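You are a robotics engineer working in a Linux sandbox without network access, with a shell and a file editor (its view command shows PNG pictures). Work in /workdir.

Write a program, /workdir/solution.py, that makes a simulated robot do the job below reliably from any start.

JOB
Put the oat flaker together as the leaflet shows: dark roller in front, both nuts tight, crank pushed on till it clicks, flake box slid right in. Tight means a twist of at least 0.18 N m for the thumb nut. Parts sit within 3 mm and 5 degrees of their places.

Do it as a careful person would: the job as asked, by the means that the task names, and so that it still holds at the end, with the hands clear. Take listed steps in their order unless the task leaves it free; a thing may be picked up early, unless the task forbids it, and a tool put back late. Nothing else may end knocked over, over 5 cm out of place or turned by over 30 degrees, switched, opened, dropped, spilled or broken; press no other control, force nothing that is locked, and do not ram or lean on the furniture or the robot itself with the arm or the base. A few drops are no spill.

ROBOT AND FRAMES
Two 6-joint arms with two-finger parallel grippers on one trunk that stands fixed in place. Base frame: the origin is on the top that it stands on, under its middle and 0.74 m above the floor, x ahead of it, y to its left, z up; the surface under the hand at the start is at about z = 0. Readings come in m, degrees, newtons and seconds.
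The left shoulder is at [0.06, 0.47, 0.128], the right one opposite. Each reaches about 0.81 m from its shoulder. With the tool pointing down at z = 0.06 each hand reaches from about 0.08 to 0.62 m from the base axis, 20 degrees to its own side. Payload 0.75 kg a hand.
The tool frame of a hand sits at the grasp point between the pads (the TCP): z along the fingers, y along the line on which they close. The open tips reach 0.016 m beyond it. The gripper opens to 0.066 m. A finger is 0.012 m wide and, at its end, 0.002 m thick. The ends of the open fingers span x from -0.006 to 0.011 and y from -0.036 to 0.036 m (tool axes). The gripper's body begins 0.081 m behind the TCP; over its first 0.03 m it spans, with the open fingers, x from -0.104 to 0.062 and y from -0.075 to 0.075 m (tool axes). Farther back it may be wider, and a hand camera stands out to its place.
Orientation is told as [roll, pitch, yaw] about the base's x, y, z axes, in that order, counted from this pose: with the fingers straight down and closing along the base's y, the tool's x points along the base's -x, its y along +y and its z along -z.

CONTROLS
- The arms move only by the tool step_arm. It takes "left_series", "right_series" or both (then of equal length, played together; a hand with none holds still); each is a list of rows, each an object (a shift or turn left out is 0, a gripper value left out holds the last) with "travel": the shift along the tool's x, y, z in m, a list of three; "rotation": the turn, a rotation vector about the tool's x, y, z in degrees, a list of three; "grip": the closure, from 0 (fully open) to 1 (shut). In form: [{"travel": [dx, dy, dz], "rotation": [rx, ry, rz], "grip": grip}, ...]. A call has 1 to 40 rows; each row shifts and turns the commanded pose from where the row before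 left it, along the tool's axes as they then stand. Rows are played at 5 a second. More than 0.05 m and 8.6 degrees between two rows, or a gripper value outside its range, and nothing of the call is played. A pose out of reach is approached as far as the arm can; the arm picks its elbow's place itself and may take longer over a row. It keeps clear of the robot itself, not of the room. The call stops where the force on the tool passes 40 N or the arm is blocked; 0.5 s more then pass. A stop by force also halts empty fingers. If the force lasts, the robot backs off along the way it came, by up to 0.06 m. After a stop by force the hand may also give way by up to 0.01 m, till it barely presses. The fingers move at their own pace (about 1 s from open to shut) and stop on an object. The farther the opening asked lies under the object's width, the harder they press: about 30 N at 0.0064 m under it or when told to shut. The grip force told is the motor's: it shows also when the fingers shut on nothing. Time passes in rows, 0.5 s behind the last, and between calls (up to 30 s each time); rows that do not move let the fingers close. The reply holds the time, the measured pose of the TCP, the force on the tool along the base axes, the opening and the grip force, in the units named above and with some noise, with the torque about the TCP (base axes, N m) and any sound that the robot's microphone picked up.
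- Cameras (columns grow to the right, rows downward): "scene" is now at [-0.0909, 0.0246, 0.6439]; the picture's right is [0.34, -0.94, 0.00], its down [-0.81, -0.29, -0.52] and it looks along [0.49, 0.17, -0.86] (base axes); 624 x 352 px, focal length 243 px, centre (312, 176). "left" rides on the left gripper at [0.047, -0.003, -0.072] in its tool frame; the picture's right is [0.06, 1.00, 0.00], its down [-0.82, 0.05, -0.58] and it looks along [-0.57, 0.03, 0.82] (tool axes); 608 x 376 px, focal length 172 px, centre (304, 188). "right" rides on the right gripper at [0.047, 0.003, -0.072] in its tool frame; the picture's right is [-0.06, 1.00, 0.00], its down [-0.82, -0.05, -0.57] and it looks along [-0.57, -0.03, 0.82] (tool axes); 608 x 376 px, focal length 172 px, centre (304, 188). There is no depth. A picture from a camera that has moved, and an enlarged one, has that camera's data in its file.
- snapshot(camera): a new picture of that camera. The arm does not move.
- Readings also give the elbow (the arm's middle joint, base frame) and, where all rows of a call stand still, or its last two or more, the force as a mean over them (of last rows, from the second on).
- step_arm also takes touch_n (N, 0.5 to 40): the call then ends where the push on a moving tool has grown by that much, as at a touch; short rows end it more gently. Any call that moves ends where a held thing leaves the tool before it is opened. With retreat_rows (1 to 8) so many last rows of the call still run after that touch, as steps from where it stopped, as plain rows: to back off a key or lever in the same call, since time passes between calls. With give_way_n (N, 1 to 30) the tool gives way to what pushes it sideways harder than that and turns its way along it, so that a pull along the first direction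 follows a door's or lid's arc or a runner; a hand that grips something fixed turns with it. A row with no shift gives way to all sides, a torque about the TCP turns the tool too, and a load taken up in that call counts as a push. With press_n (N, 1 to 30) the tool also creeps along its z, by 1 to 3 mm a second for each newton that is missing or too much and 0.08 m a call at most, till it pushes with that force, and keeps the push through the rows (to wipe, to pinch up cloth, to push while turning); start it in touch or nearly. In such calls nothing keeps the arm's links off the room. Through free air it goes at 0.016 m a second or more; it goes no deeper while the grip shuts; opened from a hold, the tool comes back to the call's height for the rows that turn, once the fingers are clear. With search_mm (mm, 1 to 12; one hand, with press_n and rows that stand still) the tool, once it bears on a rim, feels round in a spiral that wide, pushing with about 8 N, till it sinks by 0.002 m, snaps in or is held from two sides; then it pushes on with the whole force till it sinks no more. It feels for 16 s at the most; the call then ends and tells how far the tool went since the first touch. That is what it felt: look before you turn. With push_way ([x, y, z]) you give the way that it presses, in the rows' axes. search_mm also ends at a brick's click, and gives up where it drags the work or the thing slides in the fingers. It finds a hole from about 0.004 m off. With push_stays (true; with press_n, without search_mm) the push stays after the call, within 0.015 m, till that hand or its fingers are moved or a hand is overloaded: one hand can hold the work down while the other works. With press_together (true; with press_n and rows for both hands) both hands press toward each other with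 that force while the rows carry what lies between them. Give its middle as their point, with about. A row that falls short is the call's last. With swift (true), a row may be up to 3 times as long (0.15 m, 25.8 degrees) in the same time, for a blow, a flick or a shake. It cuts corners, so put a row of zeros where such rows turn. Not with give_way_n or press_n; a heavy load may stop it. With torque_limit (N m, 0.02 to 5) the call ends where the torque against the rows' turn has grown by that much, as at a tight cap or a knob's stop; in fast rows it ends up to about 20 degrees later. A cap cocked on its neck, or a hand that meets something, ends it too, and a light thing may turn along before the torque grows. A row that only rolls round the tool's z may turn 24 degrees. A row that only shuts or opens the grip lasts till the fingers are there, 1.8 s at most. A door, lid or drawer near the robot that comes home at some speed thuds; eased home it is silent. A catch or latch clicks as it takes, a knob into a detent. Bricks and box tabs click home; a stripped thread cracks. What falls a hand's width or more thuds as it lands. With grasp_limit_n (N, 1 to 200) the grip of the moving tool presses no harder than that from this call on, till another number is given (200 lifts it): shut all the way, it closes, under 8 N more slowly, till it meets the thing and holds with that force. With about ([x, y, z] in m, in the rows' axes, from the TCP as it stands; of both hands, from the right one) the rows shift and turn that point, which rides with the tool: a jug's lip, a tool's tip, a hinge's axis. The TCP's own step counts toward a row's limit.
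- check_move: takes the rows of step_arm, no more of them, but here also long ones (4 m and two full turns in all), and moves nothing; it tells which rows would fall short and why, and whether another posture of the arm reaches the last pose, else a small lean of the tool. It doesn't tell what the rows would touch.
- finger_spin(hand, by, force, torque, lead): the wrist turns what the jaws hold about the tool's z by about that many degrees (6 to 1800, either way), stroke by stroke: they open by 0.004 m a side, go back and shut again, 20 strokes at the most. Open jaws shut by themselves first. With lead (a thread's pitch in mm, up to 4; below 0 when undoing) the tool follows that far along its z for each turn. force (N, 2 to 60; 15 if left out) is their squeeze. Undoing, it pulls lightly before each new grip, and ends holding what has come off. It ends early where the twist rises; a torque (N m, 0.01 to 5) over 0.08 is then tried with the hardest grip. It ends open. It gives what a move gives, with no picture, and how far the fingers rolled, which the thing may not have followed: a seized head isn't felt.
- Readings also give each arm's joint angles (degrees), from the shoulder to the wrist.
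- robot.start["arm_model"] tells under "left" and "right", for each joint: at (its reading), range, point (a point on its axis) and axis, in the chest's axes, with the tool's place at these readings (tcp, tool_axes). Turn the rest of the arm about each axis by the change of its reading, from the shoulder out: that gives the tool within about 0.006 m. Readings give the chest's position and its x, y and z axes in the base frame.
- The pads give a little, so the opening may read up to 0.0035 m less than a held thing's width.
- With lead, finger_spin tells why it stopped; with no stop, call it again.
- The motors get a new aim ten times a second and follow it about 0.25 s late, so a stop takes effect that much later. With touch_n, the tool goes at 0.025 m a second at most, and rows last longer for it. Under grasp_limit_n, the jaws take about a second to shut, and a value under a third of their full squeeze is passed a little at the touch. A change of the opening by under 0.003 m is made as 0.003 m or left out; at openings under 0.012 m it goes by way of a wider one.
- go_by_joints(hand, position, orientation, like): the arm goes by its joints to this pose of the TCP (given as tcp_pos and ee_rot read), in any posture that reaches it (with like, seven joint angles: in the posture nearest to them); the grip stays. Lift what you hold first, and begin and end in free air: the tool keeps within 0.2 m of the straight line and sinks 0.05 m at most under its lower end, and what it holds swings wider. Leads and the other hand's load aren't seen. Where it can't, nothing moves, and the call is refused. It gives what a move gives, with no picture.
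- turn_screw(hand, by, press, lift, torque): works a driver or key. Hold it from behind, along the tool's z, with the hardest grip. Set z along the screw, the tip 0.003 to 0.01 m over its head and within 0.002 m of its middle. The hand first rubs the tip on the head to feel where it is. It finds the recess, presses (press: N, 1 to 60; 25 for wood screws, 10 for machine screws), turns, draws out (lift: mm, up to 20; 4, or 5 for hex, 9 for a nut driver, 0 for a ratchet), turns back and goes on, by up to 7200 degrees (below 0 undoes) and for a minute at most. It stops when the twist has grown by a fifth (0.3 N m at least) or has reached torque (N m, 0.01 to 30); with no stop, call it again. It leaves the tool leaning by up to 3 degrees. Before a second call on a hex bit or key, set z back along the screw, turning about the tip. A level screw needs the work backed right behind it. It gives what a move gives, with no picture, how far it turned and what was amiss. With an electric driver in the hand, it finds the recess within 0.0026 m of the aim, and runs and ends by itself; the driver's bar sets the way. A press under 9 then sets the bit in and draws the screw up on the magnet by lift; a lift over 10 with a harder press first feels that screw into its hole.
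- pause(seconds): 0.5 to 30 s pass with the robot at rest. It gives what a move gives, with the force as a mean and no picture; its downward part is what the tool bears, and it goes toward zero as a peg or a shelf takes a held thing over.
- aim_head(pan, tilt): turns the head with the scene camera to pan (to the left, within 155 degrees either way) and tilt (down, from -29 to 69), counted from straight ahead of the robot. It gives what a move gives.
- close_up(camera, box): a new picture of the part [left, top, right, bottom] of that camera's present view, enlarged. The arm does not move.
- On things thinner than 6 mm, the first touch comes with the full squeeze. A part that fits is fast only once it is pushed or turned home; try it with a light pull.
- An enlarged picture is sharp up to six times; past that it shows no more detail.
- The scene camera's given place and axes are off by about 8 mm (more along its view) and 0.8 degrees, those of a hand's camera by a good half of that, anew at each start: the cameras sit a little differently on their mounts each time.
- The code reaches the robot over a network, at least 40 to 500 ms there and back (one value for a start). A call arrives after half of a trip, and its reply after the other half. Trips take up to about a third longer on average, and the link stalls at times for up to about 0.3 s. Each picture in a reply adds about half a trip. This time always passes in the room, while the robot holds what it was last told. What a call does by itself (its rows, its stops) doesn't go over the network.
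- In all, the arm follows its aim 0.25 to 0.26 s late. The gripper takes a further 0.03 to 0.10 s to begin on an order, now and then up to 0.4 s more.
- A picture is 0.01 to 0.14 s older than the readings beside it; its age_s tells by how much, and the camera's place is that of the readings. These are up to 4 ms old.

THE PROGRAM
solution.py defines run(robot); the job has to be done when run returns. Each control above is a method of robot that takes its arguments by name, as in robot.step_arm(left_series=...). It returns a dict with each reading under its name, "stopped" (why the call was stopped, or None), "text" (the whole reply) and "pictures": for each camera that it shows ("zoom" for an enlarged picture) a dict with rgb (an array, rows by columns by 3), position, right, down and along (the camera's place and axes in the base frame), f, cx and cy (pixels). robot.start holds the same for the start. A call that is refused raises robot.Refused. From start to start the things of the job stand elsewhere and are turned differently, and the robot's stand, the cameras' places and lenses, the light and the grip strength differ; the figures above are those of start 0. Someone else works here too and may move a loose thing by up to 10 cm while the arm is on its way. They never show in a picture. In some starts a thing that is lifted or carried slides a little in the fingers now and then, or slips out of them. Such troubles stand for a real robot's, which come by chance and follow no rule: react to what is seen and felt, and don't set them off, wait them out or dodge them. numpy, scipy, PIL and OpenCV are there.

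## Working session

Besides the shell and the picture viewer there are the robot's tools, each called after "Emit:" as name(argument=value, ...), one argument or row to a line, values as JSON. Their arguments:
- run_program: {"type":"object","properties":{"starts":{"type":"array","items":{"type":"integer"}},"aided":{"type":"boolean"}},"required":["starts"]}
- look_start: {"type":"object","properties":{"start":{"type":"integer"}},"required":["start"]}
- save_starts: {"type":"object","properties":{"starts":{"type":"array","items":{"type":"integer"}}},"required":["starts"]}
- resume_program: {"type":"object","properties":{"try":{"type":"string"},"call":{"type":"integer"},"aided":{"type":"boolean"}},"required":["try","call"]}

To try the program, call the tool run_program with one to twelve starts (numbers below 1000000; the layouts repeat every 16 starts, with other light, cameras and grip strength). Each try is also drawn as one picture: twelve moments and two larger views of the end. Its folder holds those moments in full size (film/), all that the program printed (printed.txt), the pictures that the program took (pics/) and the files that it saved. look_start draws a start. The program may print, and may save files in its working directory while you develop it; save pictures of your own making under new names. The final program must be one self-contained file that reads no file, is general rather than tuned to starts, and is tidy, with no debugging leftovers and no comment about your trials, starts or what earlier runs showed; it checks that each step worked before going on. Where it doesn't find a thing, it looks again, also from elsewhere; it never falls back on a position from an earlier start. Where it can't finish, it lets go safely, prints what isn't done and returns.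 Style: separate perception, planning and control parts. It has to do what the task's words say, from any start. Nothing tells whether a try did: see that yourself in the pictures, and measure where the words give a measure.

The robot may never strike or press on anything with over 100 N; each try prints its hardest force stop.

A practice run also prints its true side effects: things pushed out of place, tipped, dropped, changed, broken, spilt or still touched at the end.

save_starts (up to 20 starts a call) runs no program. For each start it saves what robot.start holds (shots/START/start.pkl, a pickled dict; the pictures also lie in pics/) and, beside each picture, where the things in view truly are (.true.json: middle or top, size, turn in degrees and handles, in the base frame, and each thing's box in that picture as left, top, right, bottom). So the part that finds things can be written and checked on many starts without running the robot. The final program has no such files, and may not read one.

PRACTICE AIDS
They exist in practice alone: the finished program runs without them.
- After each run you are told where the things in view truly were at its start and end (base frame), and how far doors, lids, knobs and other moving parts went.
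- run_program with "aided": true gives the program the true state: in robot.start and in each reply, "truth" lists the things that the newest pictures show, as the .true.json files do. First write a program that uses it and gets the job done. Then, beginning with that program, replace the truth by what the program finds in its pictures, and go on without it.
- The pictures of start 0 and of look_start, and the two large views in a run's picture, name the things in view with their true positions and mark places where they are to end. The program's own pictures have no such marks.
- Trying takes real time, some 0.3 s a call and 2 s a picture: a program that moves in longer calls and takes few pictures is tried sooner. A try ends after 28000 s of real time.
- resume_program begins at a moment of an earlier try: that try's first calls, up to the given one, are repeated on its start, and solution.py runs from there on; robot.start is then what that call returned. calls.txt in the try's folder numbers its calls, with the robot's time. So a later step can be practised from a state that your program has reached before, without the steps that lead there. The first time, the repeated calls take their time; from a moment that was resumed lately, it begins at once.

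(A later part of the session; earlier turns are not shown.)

```bash
cd /workdir && ls && wc -l src/*.py x_dev.py build.sh && cat build.sh && cat src/10_geometry.py src/20_shapes.py
```

```text
an1.py
an2.py
an3.py
ba1.py
build.sh
dev.py
dimfit.py
grid.py
k1.py
mont.py
p1.py
pics
runs
s1.py
s2.py
s3.py
s4.py
shots
solution.py
src
start0
sv
sv.py
t1.py
t2.py
t3.py
t4.py
t5.py
t6.py
t7.py
t8.py
t9.py
tmp
util.py
x_base.py
x_dev.py
x_rig.py
x_run.py
   93 src/10_geometry.py
  245 src/20_shapes.py
  254 src/30_vision.py
  122 src/35_search.py
  121 src/50_kinematics.py
  114 src/55_paths.py
  173 src/60_grasps.py
  141 src/70_arm.py
  249 src/80_bench.py
   96 src/90_job.py
   51 x_dev.py
    7 build.sh
 1666 total
#!/bin/bash
# build.sh LAST [run step] ; env X=extra file
cd /workdir
cat src/*.py x_dev.py $X > solution.py
if [ -n "$2" ]; then echo "RESUME=('$2',$3)"; grep "CHECKPOINT s$3" runs/$2/log.txt >&2; else echo "RESUME=None"; fi >> solution.py
echo "LAST=$1" >> solution.py
python -c "import ast;ast.parse(open('solution.py').read())"
import functools
import itertools

import cv2
import numpy as np
from scipy.spatial.transform import Rotation

MM = 0.001
DEG = np.pi / 180
X, Y, Z = np.eye(3)
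HANDS = ("left", "right")


class Trouble(Exception):
    """A step did not work out."""


# ======================================================================================
# Geometry: poses are 4 x 4 matrices, twists are (shift, rotation vector)
# ======================================================================================

def turn(vector):
    return Rotation.from_rotvec(vector).as_matrix()


def rotvec(matrix):
    return Rotation.from_matrix(matrix[:3, :3]).as_rotvec()


def pose(place=(0, 0, 0), axes=None):
    T = np.eye(4)
    T[:3, 3] = place
    if axes is not None:
        T[:3, :3] = axes
    return T


def shift(x=0.0, y=0.0, z=0.0):
    """A pure shift, given in millimetres."""
    return pose(np.array([x, y, z], float) * MM)


def spin(axis, degrees):
    return pose(axes=turn(axis * degrees * DEG))


def inv(T):
    return pose(-T[:3, :3].T @ T[:3, 3], T[:3, :3].T)


def apply(T, points):
    return np.asarray(points) @ T[:3, :3].T + T[:3, 3]


def nudge(T, twist):
    """Shift T and turn it about its own origin, both along the outer frame's axes."""
    return pose(T[:3, 3] + twist[:3], turn(twist[3:]) @ T[:3, :3])


def gap(start, end):
    """The twist that nudges start into end."""
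    return np.r_[end[:3, 3] - start[:3, 3], rotvec(end[:3, :3] @ start[:3, :3].T)]


def carry(start, end):
    """The matrix that restates a twist about the point start as one about the point end."""
    M = np.eye(6)
    M[:3, 3:] = np.cross(np.eye(3), end - start).T
    return M


def turned(T):
    """The matrix that restates a twist along T's axes as one along the outer frame's."""
    return np.kron(np.eye(2), T[:3, :3])


def norm(vector):
    return float(np.linalg.norm(vector))


def unit(vector):
    return vector / np.maximum(np.linalg.norm(vector, axis=-1, keepdims=True), 1e-12)


def heading(T):
    """The direction of T's x axis seen from above, in degrees."""
    return np.arctan2(T[1, 0], T[0, 0]) / DEG


def spread(mm, degrees):
    """Standard deviations of a twist."""
    return np.r_[np.ones(3) * mm * MM, np.ones(3) * degrees * DEG]


# ======================================================================================
# Shapes: every thing is a union of convex pieces; sizes are in millimetres
# ======================================================================================

class Piece:
    """The convex solid between two polygons that have equally many corners."""

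    def __init__(self, low, high, stuff):
        low, high = np.array(low, float) * MM, np.array(high, float) * MM
        self.stuff = stuff
        self.corners = np.vstack([low, high])
        count = len(low)
        ahead = np.roll(np.arange(count), -1)
        sides = np.cross(high[ahead] - low, high - low[ahead])
        caps = [np.cross(ring[1] - ring[0], ring[2] - ring[1]) for ring in (low, high)]
        normals = unit(np.vstack([sides, unit(np.array(caps) / MM ** 2)]) / MM ** 2)
        anchors = np.vstack([low, low[:1], high[:1]])
        outward = np.sign(np.sum(normals * (anchors - self.corners.mean(0)), axis=1))
        self.normals = normals * outward[:, None]
        self.offsets = np.sum(self.normals * anchors, axis=1)
        self.edges = []
        for i, j in enumerate(ahead):
            n = self.normals
            self.edges += [(low[i], low[j], n[i], n[count]), (high[i], high[j], n[i], n[count + 1]),
                           (low[j], high[j], n[i], n[j])]

    def holds(self, points):
        return np.all(points @ self.normals.T <= self.offsets, axis=-1)

    def hides(self, eye, points, margin):
        """Which points lie behind this piece, grown by margin, when seen from eye."""
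        room = self.offsets + margin - self.normals @ eye
        rate = (points - eye) @ self.normals.T
        with np.errstate(divide="ignore", invalid="ignore"):
            cut = room / rate
        enter = np.where(rate < 0, cut, 0).max(1)
        leave = np.where(rate > 0, cut, 1).min(1)
        return enter < np.minimum(leave, 1)


def at_level(outline, axis, level):
    return np.insert(np.array(outline, float), axis, level, axis=1)


def prism(outline, axis, span, stuff, far_outline=None):
    far = outline if far_outline is None else far_outline
    return Piece(at_level(outline, axis, span[0]), at_level(far, axis, span[1]), stuff)


def oblong(a, b):
    return [(a[0], b[0]), (a[1], b[0]), (a[1], b[1]), (a[0], b[1])]


def block(x, y, z, stuff):
    return prism(oblong(x, y), 2, z, stuff)


def circle(centre, radius, count=32):
    angles = np.arange(count) * 2 * np.pi / count
    return np.array(centre) + radius * np.c_[np.cos(angles), np.sin(angles)]


def rod(axis, centre, radius, span, stuff):
    return prism(circle(centre, radius, 32 if radius > 5 else 20), axis, span, stuff)


def rim(axis, centre, radius, level, facing, stuff):
    """The edge round a hole in a face whose normal points along facing (+1 or -1) times the axis."""
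    ring = at_level(circle(centre, radius, 24), axis, level) * MM
    inward = unit(ring.mean(0) - ring)
    return [(ring[i - 1], ring[i], np.eye(3)[axis] * facing, inward[i], stuff) for i in range(len(ring))]


def opening(half_x, half_y, level, stuff):
    """The edge round an oblong opening in a top face."""
    ring = at_level(oblong((-half_x, half_x), (-half_y, half_y)), 2, level) * MM
    return [(ring[i - 1], ring[i], Z, unit(ring.mean(0) - (ring[i - 1] + ring[i]) / 2), stuff) for i in range(4)]


def thinned(points, spacing):
    return points[np.unique(np.round(points / spacing), axis=0, return_index=True)[1]]


class Shape:
    """Pieces, and points along those of their edges that can show in a picture."""

    def __init__(self, pieces, rims=(), spacing=1.0):
        self.pieces = pieces
        self.corners = np.vstack([piece.corners for piece in pieces])
        self.middle = (self.corners.min(0) + self.corners.max(0)) / 2
        self.radius = np.linalg.norm(self.corners - self.middle, axis=1).max()
        self.stuffs = sorted({piece.stuff for piece in pieces})
        edges = [edge + (piece.stuff,) for piece in pieces for edge in piece.edges]
        rows = []
        for index, (a, b, first, second, stuff) in enumerate(edges + list(rims)):
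            count = max(1, round(norm(b - a) / (spacing * MM)))
            for part in (np.arange(count) + 0.5) / count:
                rows.append(np.r_[a + part * (b - a), unit(b - a), first, second,
                                  self.stuffs.index(stuff), index >= len(edges)])
        rows = np.array(rows)
        self.skin = thinned(np.vstack([self.corners, rows[:, :3]]), 5 * MM)
        rows = rows[(rows[:, 13] > 0) | self._stands_out(rows[:, :3], rows[:, 3:6], rows[:, 6:9], rows[:, 9:12])]
        self.points, self.tangents, self.first, self.second = np.split(rows[:, :12], 4, axis=1)
        self.stuff = rows[:, 12].astype(int)
        self.sharp = np.sum(self.first * self.second, axis=1) < np.cos(30 * DEG)

    def _stands_out(self, points, tangents, first, second):
        """Edges that no other piece covers or carries on."""
        covered = np.zeros(len(points), bool)
        for own, other in ((first, second), (second, first)):
            along = unit(np.cross(tangents, own))
            along *= -np.sign(np.sum(along * other, axis=1))[:, None]
            probe = points + 0.3 * MM * along + 0.1 * MM * own
            for piece in self.pieces:
                covered |= piece.holds(probe)
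        return ~covered

    def hides(self, eye, points, margin):
        hidden = np.zeros(len(points), bool)
        for piece in self.pieces:
            hidden |= piece.hides(eye, points, margin)
        return hidden

    def distance(self, points):
        """How far the points lie outside the shape, at the least; below 0 inside."""
        return np.min([(points @ piece.normals.T - piece.offsets).max(1) for piece in self.pieces], axis=0)


PLATE_TOP, SLOT_FLOOR, WALL_TOP, BLOCK_TOP, STUD_TOP = 6, 93.2, 140, 152, 168
SLOT_X, WALL_Y, STUD_X = 18.5, 39, 76
AXLE_Z, SHAFT_END, LID, NUT_HEIGHT = SLOT_FLOOR + 4.5, 73, 4, 14


def make_body():
    """Origin on the table between the slots; x to the back, the crank's side is -y."""
    pieces = [block((-125, 90), (-70, 70), (0, PLATE_TOP), "wood")]
    for side in ((31, 47), (-47, -31)):
        outlines = [oblong((-90, 90), (PLATE_TOP, SLOT_FLOOR)),
                    [(-13, SLOT_FLOOR), (13, SLOT_FLOOR), (13, WALL_TOP - 6), (10.1, WALL_TOP),
                     (-10.1, WALL_TOP), (-13, WALL_TOP - 6)]]
        for end in (1, -1):
            outlines.append([(24 * end, SLOT_FLOOR), (90 * end, SLOT_FLOOR), (90 * end, WALL_TOP),
                             (26.9 * end, WALL_TOP), (24 * end, WALL_TOP - 6)])
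        pieces += [prism(outline, 1, side, "wood") for outline in outlines]
    pieces += [block((-90, -62), (-31, 31), (100, BLOCK_TOP), "wood"),
               block((62, 90), (-31, 31), (PLATE_TOP, BLOCK_TOP), "wood")]
    pieces += [rod(2, (x, 0), 3, (BLOCK_TOP, STUD_TOP), "steel") for x in (-STUD_X, STUD_X)]
    return Shape(pieces, spacing=2.0)


def make_roller(stuff, drives):
    """Origin in the middle of the drum, the shaft along y; the crank's end is -y."""
    pieces = [rod(1, (0, 0), 18, (-29, 29), stuff), rod(1, (0, 0), 4.5, (-SHAFT_END if drives else -56, 56), "steel")]
    return Shape(pieces + ([rod(1, (0, 0), 8.3, (-55.8, -50), "brass")] if drives else []))


def make_keeper():
    """Origin between the feet, the bar along x."""
    pieces = [block((-30, 30), (-8, 8), (37, 48), "white")]
    for x in (-SLOT_X, SLOT_X):
        leg = [(x - 5, 37), (x - 5, 3.5), (x - 3.8, 0), (x + 3.8, 0), (x + 5, 3.5), (x + 5, 37)]
        pieces.append(prism(leg, 1, (-8, 8), "white"))
    return Shape(pieces)


def make_hopper():
    """Origin under the middle of the lid, the holes along x."""
    mouth = oblong((-36, 36), (-28, 28))
    pieces = [block((-90, 90), (-47, 47), (0, LID), "green"), prism(mouth, 2, (30, 56), "green"),
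              prism(oblong((-14, 14), (-14, 14)), 2, (LID, 30), "green", mouth)]
    holes = [edge for x in (-STUD_X, STUD_X) for edge in rim(2, (x, 0), 3.45, LID, 1, "green")]
    return Shape(pieces, holes + opening(33, 25, 56, "green"), spacing=1.5)


def make_nut():
    """Origin in the middle of the lower face."""
    return Shape([rod(2, (0, 0), 12.5, (0, NUT_HEIGHT), "brass")], rim(2, (0, 0), 3.2, NUT_HEIGHT, 1, "brass"))


def make_crank():
    """Origin in the mouth of the socket, which faces +y; the arm runs along x."""
    return Shape([rod(1, (0, 0), 9.8, (-28, 0), "black"), block((0, 68.5), (-27.5, -22.5), (-6.7, 6.7), "black"),
                  rod(1, (62, 0), 10.1, (-77.5, -27.5), "red")])


def make_box():
    """Origin under the middle of the tray; the knob is at -x."""
    return Shape([block((-75, 75), (-29, 29), (0, 43.5), "wood"), block((-103, -75), (-8, 8), (16, 35), "red")],
                 opening(70.2, 24.2, 43.5, "wood"), spacing=1.5)


def make_rest():
    """The board that the rollers lie on; origin under its middle."""
    return Shape([block((-70, 70), (-40, 40), (0, 12), "wood")], spacing=2.0)


def make_leaflet():
    """Origin in the middle of the lower edge; the sheet leans back along x."""
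    sheet = prism([(0, 1), (150, 265), (153, 264), (3, 1)], 1, (-210, 210), "white")
    return Shape([sheet, block((3, 193), (-210, 210), (0, 1), "white")], spacing=5.0)


def make_stand():
    """The robot's own camera mast and the feet of its arms."""
    pieces = [rod(2, (0, 0), 52, (0, 25), "black"), rod(2, (0, 0), 38, (25, 70), "black"),
              prism(circle((0, 0), 28), 2, (70, 500), "black", circle((-80, 0), 28))]
    for y in (470, -470):
        pieces += [rod(2, (60, y), 108, (0, 20), "black"), rod(2, (60, y), 70, (20, 160), "black")]
    return Shape(pieces, spacing=30.0)


FINGER_TIP, PAD_X, FULL_OPENING = 15.5, 3.5, 66


def finger(opening, side, back):
    """The tapering part of a finger in the tool's frame, from back to the tip."""
    tip, slope = np.array([-0.8, 9.0, 0.15, 1.75]), np.array([-0.347, 0.211, 0.093, 0.412])
    ends = [oblong(v[:2], side * (opening / 2 + v[2:])) for v in (tip + slope * (FINGER_TIP - back), tip)]
    return prism(ends[0], 2, (back, FINGER_TIP), "black", ends[1])


def make_fingertips(opening):
    """The straight front parts of the fingers; only their outline shows in a picture."""
    shape = Shape([finger(opening, side, -25) for side in (1, -1)])
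    shape.sharp[:] = False
    return shape


@functools.lru_cache(maxsize=None)
def make_hand(opening, whole=True):
    """The fingers in the tool's frame; whole adds the rail, the cameras and the motor."""
    pieces = []
    for side in (1, -1):
        pieces += [finger(opening, side, -48),
                   block((-23, 25), side * (opening / 2 + np.array([6, 31])), (-81, -45), "black")]
    if whole:
        pieces += [block((-24, 24), (-75, 75), (-111, -81), "black"), block((24, 62), (-13, 13), (-100, -64), "black"),
                   block((-113, -56), (-24, 24), (-140, -94), "black"), block((-60, 32), (-35, 35), (-180, -111), "black")]
    return Shape(pieces, spacing=5.0)


BODY, KEEPER, HOPPER, NUT, CRANK, BOX = make_body(), make_keeper(), make_hopper(), make_nut(), make_crank(), make_box()
DARK_ROLLER, PALE_ROLLER = make_roller("black", True), make_roller("white", False)
REST, LEAFLET, STAND = make_rest(), make_leaflet(), make_stand()
```

```bash
cd /workdir && cat src/30_vision.py src/35_search.py
```

```text
# ======================================================================================
# Perception: pictures, colours, and fitting shapes to what the pictures show
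# ======================================================================================

HUES = {"wood": (-63, -26, 0.13), "brass": (-110, -64, 0.15), "red": (-24, 12, 0.38), "green": (-166, -120, 0.16)}


class Picture:
    """A picture with its camera's pose; tint is the table top's colour in that camera."""

    def __init__(self, data, camera=None, tint=None):
        self.f, self.cx, self.cy = data["f"], data["cx"] - 0.5, data["cy"] - 0.5
        self.camera = camera
        if camera is None:
            axes = Rotation.from_matrix(np.c_[data["right"], data["down"], data["along"]]).as_matrix()
            self.camera = pose(data["position"], axes)
        self.rgb = np.asarray(data["rgb"], np.float32)
        self.height, self.width = self.rgb.shape[:2]
        self.smooth = cv2.GaussianBlur(self.rgb, (0, 0), 0.7)
        self.tone = np.log(self.smooth + 25)
        self.valid = np.ones((self.height, self.width), bool)
        self.tint = self.table_colour() if tint is None else tint

    def chroma(self):
        level = np.log(self.smooth + 8)
        return level[..., 0] - level[..., 1], level[..., 2] - level[..., 1], self.smooth[..., 1]

    def table_colour(self):
        red, blue, green = self.chroma()
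        top = (red < -0.2) & (blue > -0.17) & (green > 50)
        return np.median([red[top], blue[top], green[top]], axis=1) if top.sum() > 500 else np.array([-0.37, 0, 110])

    def mask(self, stuff):
        """The pixels that have this stuff's colour, with the table top as the measure of the light."""
        red, blue, green = self.chroma()
        red, blue, light = red - self.tint[0] - 0.35, blue - self.tint[1] + 0.025, green / self.tint[2]
        hue, depth = np.arctan2(blue, red) / DEG, np.hypot(red, blue)
        if stuff in HUES:
            low, high, least = HUES[stuff]
            return (hue > low) & (hue < high) & (depth > least) & (self.smooth.max(2) > 14)
        if stuff == "black":
            return (light < 0.25) | (light < 0.7) & (depth < 0.22)
        return (light > 0.75) & (depth < 0.17)

    def towards(self, point, radius, size):
        """What a camera at the same place would see that has a ball round point fill a square picture."""
        sight = point - self.camera[:3, 3]
        right = unit(np.cross(self.camera[:3, 1], sight))
        axes = np.c_[right, np.cross(unit(sight), right), unit(sight)]
        f = size / 2 * norm(sight) / radius
        grid = np.stack(np.meshgrid(*[(np.arange(size) + 0.5 - size / 2) / f] * 2) + (np.ones((size, size)),), axis=2)
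        pixels = self.project(self.camera[:3, 3] + grid @ axes.T)
        source = cv2.GaussianBlur(self.rgb, (0, 0), 0.35 * self.f / f) if self.f > 1.5 * f else self.rgb
        view = Picture(dict(rgb=sample(source, pixels), f=f, cx=size / 2, cy=size / 2),
                       pose(self.camera[:3, 3], axes), self.tint)
        view.valid = self.shows(pixels)
        return view

    def project(self, points):
        local = apply(inv(self.camera), points)
        depth = np.maximum(local[..., 2:], 1e-3)
        return local[..., :2] / depth * self.f + (self.cx, self.cy)

    def rays(self, pixels):
        flat = (np.asarray(pixels, float) - (self.cx, self.cy)) / self.f
        return np.insert(flat, 2, 1.0, axis=-1) @ self.camera[:3, :3].T

    def on_level(self, pixels, z):
        rays, eye = self.rays(pixels), self.camera[:3, 3]
        return eye + rays * (z - eye[2]) / np.minimum(rays[..., 2:], -1e-3)

    def pixel_size(self, point):
        return max((point - self.camera[:3, 3]) @ self.camera[:3, 2], 0.03) / self.f

    def shows(self, pixels, border=0):
        return np.all((pixels > border) & (pixels < np.array([self.width, self.height]) - 1 - border), axis=-1)

    def outline(self, shape, T, stuff=None, grow=0):
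        """The mask of the pixels that the shape covers."""
        mask = np.zeros((self.height, self.width), np.uint8)
        for piece in shape.pieces:
            if stuff is None or piece.stuff == stuff:
                corners = apply(T, piece.corners)
                if np.max((corners - self.camera[:3, 3]) @ self.camera[:3, 2]) < 0:
                    continue
                pixels = np.clip(self.project(corners), -2e4, 2e4)
                cv2.fillConvexPoly(mask, cv2.convexHull(np.round(pixels * 8).astype(np.int32)), 1, shift=3)
        return cv2.dilate(mask, np.ones((2 * grow + 1,) * 2, np.uint8)) if grow else mask


def sample(image, pixels):
    pixels = pixels.astype(np.float32)
    return cv2.remap(image, pixels[..., 0], pixels[..., 1], cv2.INTER_LINEAR, borderMode=cv2.BORDER_REPLICATE)


def visible_edges(picture, shape, T, screens, most=500):
    """Indices of the shape's edge points that the picture shows; screens are (shape, pose, margin)."""
    eye = apply(inv(T), picture.camera[:3, 3])
    sight = unit(eye - shape.points)
    a, b = np.sum(sight * shape.first, axis=1), np.sum(sight * shape.second, axis=1)
    chosen = np.where(shape.sharp, np.maximum(a, b) > 0.05, a * b < 0)
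    chosen &= np.abs(np.sum(sight * shape.tangents, axis=1)) < 0.97
    local = apply(inv(picture.camera) @ T, shape.points)
    pixels = picture.project(apply(T, shape.points))
    index = np.flatnonzero(chosen & picture.shows(pixels, 3) & (local[:, 2] > 0.02))
    if len(index) > 2 * most:
        index = index[np.linspace(0, len(index) - 1, 2 * most).astype(int)]
    index = index[~shape.hides(eye, shape.points[index] + MM * sight[index], -0.05 * MM)]
    for other, place, margin in screens:
        into = inv(place) @ T
        lifted = shape.points[index] + (MM + max(margin, 0)) * sight[index]
        index = index[~other.hides(apply(into, eye), apply(into, lifted), margin)]
    return index


class Trace:
    """The colour steps that lie across a shape's edges in one picture."""

    def __init__(self, picture, shape, T, screens, reach):
        self.picture = picture
        index = visible_edges(picture, shape, T, screens)
        self.points = shape.points[index]
        self.count = len(index)
        if not self.count:
            return
        self.pixels = picture.project(apply(T, self.points))
        along = unit(picture.project(apply(T, self.points + 1e-4 * shape.tangents[index])) - self.pixels)
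        self.across = np.c_[-along[:, 1], along[:, 0]]
        offsets = np.arange(-reach - 2, reach + 3)
        line = self.pixels[:, None] + offsets[None, :, None] * self.across[:, None]
        tone = sum(sample(picture.tone, line + k * along[:, None]) for k in (-2, -1, 0, 1, 2)) / 5
        step = np.linalg.norm(tone[:, 2:] - tone[:, :-2], axis=2)
        before, here, after = step[:, :-2], step[:, 1:-1], step[:, 2:]
        peak = (here >= before) & (here > after) & (here > 0.04) & picture.shows(line[:, 2:-2])
        self.offsets = offsets[2:-2] + 0.5 * (after - before) / np.maximum(2 * here - before - after, 1e-6)
        self.strength = np.where(peak, here / (here + 0.15), 0)

    def match(self, T, width):
        """Per edge point: how far off the likeliest step lies, its weight, and the rate per twist of T."""
        camera, world = self.picture.camera, apply(T, self.points)
        moved = np.sum((self.picture.project(world) - self.pixels) * self.across, axis=1)
        miss = self.offsets - moved[:, None]
        weight = self.strength * np.exp(-0.5 * (miss / width) ** 2)
        best = np.arange(self.count), weight.argmax(1)
        local = apply(inv(camera), world)
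        pull = np.c_[self.across, -np.sum(self.across * local[:, :2], axis=1) / local[:, 2]]
        pull = (pull * self.picture.f / local[:, 2:]) @ camera[:3, :3].T
        return miss[best], weight[best], np.c_[pull, np.cross(world - T[:3, 3], pull)]


class Fit:
    """A fitted pose, what the pictures alone tell of it, and the share of its edges that were found."""

    def __init__(self, T, information, support, count):
        self.pose, self.information, self.support, self.count = T, information, support, count


def fit_shape(pictures, shape, guess, doubt, screens=(), widths=(6, 3, 1.5, 1.0), start=None):
    """Move the shape from guess, which is trusted to within doubt, until its edges lie on the pictures'."""
    T = guess if start is None else start
    prior = np.diag(1 / doubt ** 2) if doubt.ndim == 1 else np.linalg.inv(doubt)
    information, found, count = np.zeros((6, 6)), 0, 0
    for width in widths:
        traces = [Trace(picture, shape, T, screens, int(2.5 * width + 2)) for picture in pictures]
        traces = [trace for trace in traces if trace.count]
        for _ in range(5):
            information, push, found, count = np.zeros((6, 6)), np.zeros(6), 0, 0
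            for trace in traces:
                miss, weight, rate = trace.match(T, width)
                found += np.sum((weight > 0) & (np.abs(miss) < 1.5))
                count += trace.count
                weight = weight * min(1.0, 60 / trace.count) / width ** 2
                information += rate.T @ (rate * weight[:, None])
                push += rate.T @ (weight * miss)
            T = nudge(T, np.linalg.solve(information + prior, push + prior @ gap(T, guess)))
    return Fit(T, information, found / max(count, 1), count)


def match_outline(view, shape, poses, screens, slack):
    """Slide the shape's coloured outline, in each of the poses, up to slack pixels over the view.

    Gives (score, pose, pixel shift) for each pose, the best first. A score of 1 means that all of the outline
    has the right colour and nothing round it has."""
    clear = view.valid.copy()
    for other, place, _ in screens:
        clear &= view.outline(other, place, grow=1) == 0
    stuffs = [stuff for stuff in shape.stuffs if stuff != "steel"]
    votes = {stuff: np.pad((view.mask(stuff) & clear).astype(np.float32), slack) for stuff in stuffs}
    unseen = np.pad((~clear).astype(np.float32), slack, constant_values=1)
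    results = []
    for T in poses:
        whole = view.outline(shape, T)
        total, shares = 0, 0
        for stuff in stuffs:
            inner = view.outline(shape, T, stuff)
            ring = cv2.dilate(inner, np.ones((9, 9), np.uint8)) & ~whole
            if inner.sum() < 8:
                continue
            weights = (inner / inner.sum() - ring / max(ring.sum(), 1)).astype(np.float32)
            hidden = cv2.matchTemplate(unseen, (inner / inner.sum()).astype(np.float32), cv2.TM_CCORR)
            share = np.sqrt(inner.sum())
            total += share * cv2.matchTemplate(votes[stuff], weights, cv2.TM_CCORR) / np.sqrt(np.maximum(1 - hidden, 0.2))
            shares += share
        if shares:
            _, score, _, where = cv2.minMaxLoc(total / shares)
            results.append((score, T, np.array(where) - slack))
    return sorted(results, key=lambda result: -result[0])


def swing(view, pixels):
    """The turn about the camera that moves the middle of the view by so many pixels."""
    return view.camera @ pose(axes=turn(np.array([-pixels[1], pixels[0], 0]) / view.f)) @ inv(view.camera)


def catch(picture, shape, guess, screens):
    """The shape's pose in a picture whose camera may be turned by several degrees from where it is read."""
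    view = picture.towards(apply(guess, shape.middle), 1.35 * shape.radius, 120)
    rolls = [view.camera @ spin(Z, roll) @ inv(view.camera) @ guess for roll in range(-9, 10, 3)]
    fits = [fit_shape([picture], shape, swing(view, pixels) @ T, spread(15, 5), screens, (8, 6, 4, 3, 2, 1.5, 1, 1))
            for _, T, pixels in match_outline(view, shape, rolls, screens, 18)[:3]]
    return max(fits, key=lambda fit: fit.support, default=Fit(guess, np.zeros((6, 6)), 0, 0))


def track(picture, shape, guess, doubt, screens):
    """Fit a shape whose pose is known to within the covariance doubt, searching as widely as that calls for."""
    sizes = np.sqrt(np.diag(doubt))
    play = sizes[:3].max() + 0.5 * sizes[3:].max() * shape.radius
    rough = np.clip(play / picture.pixel_size(apply(guess, shape.middle)), 2, 12)
    fits = [fit_shape([picture], shape, guess, doubt, screens, np.geomspace(rough, 1, 5))]
    if fits[0].support < 0.85:
        fits.append(fit_shape([picture], shape, guess, 4 * doubt, screens, np.geomspace(2.5 * rough, 1, 8)))
    return max(fits, key=lambda fit: fit.support)


def find_mount(data, nominal, opening):
    """Where a hand's camera truly sits in the tool's frame, from the outline of the fingers in its picture."""
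    picture, fingers = Picture(data, nominal), make_fingertips(opening)
    dark = (picture.rgb.max(2) < 0.4 * picture.tint[2]).astype(np.float32) - 0.5
    u, v = np.round(picture.project(np.array([PAD_X, 0, FINGER_TIP]) * MM)).astype(int)
    rows, columns, slack = slice(v - 27, v + 48), slice(u - 115, u + 115), 30
    starts = []
    for depth in range(-9, 10, 3):
        T = pose(nominal[:3, 2] * depth * MM)
        inner = picture.outline(fingers, T).astype(np.float32)
        pattern = (2 * inner - cv2.dilate(inner, np.ones((15, 15))))[rows, columns]
        window = dark[rows.start - slack:rows.stop + slack, columns.start - slack:columns.stop + slack]
        _, score, _, where = cv2.minMaxLoc(cv2.matchTemplate(window, pattern, cv2.TM_CCORR))
        across = nominal[:3, :2] @ (np.array(where) - slack) * picture.pixel_size(FINGER_TIP * MM * Z)
        starts.append((score / np.abs(pattern).sum(), pose(across) @ T))
    fits = [fit_shape([picture], fingers, T, spread(4, 0.01), widths=(4, 3, 2, 1.5, 1, 1))
            for _, T in sorted(starts, key=lambda start: -start[0])[:3]]
    best = max(fits, key=lambda fit: fit.support)
    return inv(best.pose) @ nominal, best.support


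# ======================================================================================
# Perception: finding things on the table
# ======================================================================================

TABLE = np.array([[-0.03, -0.56], [0.72, 0.62]])
FLAT = np.array([1, 1, 0.15, 0.15, 0.15, 1])


class Thing:
    """Something on the table: its shape, the colour that gives it away, and the ways in which it can lie."""

    def __init__(self, name, shape, stuff, period, rests):
        self.name, self.shape, self.stuff, self.period, self.rests = name, shape, stuff, period, rests
        self.mark = next(piece for piece in shape.pieces if piece.stuff == stuff).corners.mean(0)
        self.convincing = 0.3 if shape is REST else 0.4
        self.pose = None
        self.seated = False

    def reach(self):
        """The radius round the middle of its coloured patch within which all of it lies, with room to spare."""
        return 1.4 * np.linalg.norm(self.shape.corners - self.mark, axis=1).max() + 0.012

    def centre(self):
        return apply(self.pose, self.shape.middle)


def lying(shape, T):
    """The shape turned by T and set down on the table."""
    return pose(-Z * apply(T, shape.corners)[:, 2].min()) @ T


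def make_things():
    up = np.eye(4)
    over, sides = spin(X, 180), [spin(X, 90), spin(X, -90)]
    rollers = [shift(z=26), shift(z=18)]
    things = [Thing("body", BODY, "wood", 360, [up]), Thing("leaflet", LEAFLET, "white", 360, [up]),
              Thing("pale roller", PALE_ROLLER, "white", 180, rollers),
              Thing("dark roller", DARK_ROLLER, "black", 360, rollers),
              Thing("hopper", HOPPER, "green", 180, [up]),
              Thing("flake box", BOX, "wood", 360, [up] + [lying(BOX, T) for T in sides]),
              Thing("crank", CRANK, "red", 360, [shift(z=10), shift(z=10) @ over]),
              Thing("roller rest", REST, "wood", 180, [up])]
    for which in ("first", "second"):
        things += [Thing(which + " keeper", KEEPER, "white", 180, [up] + [lying(KEEPER, T) for T in (sides[0], over)]),
                   Thing(which + " nut", NUT, "brass", 15, [up])]
    return {thing.name: thing for thing in things}


def on_table(points):
    return np.all((points[..., :2] > TABLE[0]) & (points[..., :2] < TABLE[1]), axis=-1)


def free_mask(picture, stuff, level, screens):
    """Pixels of the stuff's colour that lie over the table and belong to none of the screens."""
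    pixels = np.stack(np.meshgrid(np.arange(picture.width), np.arange(picture.height)), axis=2)
    mask = picture.mask(stuff) & on_table(picture.on_level(pixels, level))
    for shape, T, margin in screens:
        mask &= picture.outline(shape, T, grow=int(margin > 0) + 1) == 0
    return mask


def seeds(picture, thing, rest, screens):
    """Places on the table where patches of the thing's colour show, the largest patches first."""
    level = apply(rest, thing.mark)[2]
    mask = cv2.morphologyEx(free_mask(picture, thing.stuff, level, screens).astype(np.uint8), cv2.MORPH_CLOSE,
                            np.ones((3, 3), np.uint8))
    _, _, stats, centres = cv2.connectedComponentsWithStats(mask)
    found = []
    for area, centre in zip(stats[1:, cv2.CC_STAT_AREA], centres[1:]):
        place = picture.on_level(centre, level)
        guess = pose(place - apply(rest, thing.mark)) @ rest
        share = area / max(picture.outline(thing.shape, guess, thing.stuff).sum(), 1)
        if area >= 5 and 0.08 < share < 4:
            found.append((abs(np.log(share)), place))
    return [place for _, place in sorted(found, key=lambda seed: seed[0])[:6]]


def match_on_table(picture, thing, rest, seed, screens):
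    """The best (score, pose) pairs for the thing lying near the seed."""
    mark = apply(rest, thing.mark)
    view = picture.towards(seed, thing.reach(), 96)
    yaws = np.arange(0, thing.period, 15 if thing.shape.radius < 0.06 else 7.5)
    guesses = [pose(seed) @ spin(Z, yaw) @ pose(-mark) @ rest for yaw in yaws]
    return [(score, pose(view.on_level(view.project(seed) + pixels, seed[2]) - seed) @ T)
            for score, T, pixels in match_outline(view, thing.shape, guesses, screens, 20)[:3]]


def merit(picture, shape, fit, screens):
    """How well a fit agrees with the picture, in its edges and in its colours: from 0 to 1."""
    if fit.count < 20:
        return 0
    view = picture.towards(apply(fit.pose, shape.middle), 1.3 * shape.radius, 96)
    colours = match_outline(view, shape, [fit.pose], screens, 0)
    return fit.support * colours[0][0] if colours else 0


def recognise(picture, thing, rest, seed, screens, doubt):
    """(merit, pose) of the best fit for the thing lying near the seed."""
    results = [(0, None)]
    for score, guess in match_on_table(picture, thing, rest, seed, screens):
        if score > 0.2:
            rough = np.clip((2 * MM + 0.04 * thing.shape.radius) / picture.pixel_size(seed), 2, 14)
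            fit = fit_shape([picture], thing.shape, guess, doubt, screens, np.geomspace(rough, 1, 7))
            results.append((merit(picture, thing.shape, fit, screens), fit.pose))
    return max(results, key=lambda result: result[0])


def broadest_patch(picture, stuff, level, size, screens):
    """The place over the table round which most of the stuff's colour shows."""
    mask = free_mask(picture, stuff, level, screens).astype(np.float32)
    side = int(size / picture.pixel_size(np.array([0.4, 0, level])))
    return picture.on_level(np.array(cv2.minMaxLoc(cv2.blur(mask, (side, side)))[3]), level)


def levelling(camera, body):
    """The correction to a camera's pose that makes the body, as that camera sees it, stand on the table."""
    eye = camera[:3, 3]
    upright = pose(eye) @ pose(axes=turn(np.cross(body[:3, 2], Z))) @ pose(-eye)
    way = 0.3 * camera[:3, 2] - Z
    return pose(-way * (upright @ body)[2, 3] / way[2]) @ upright
```

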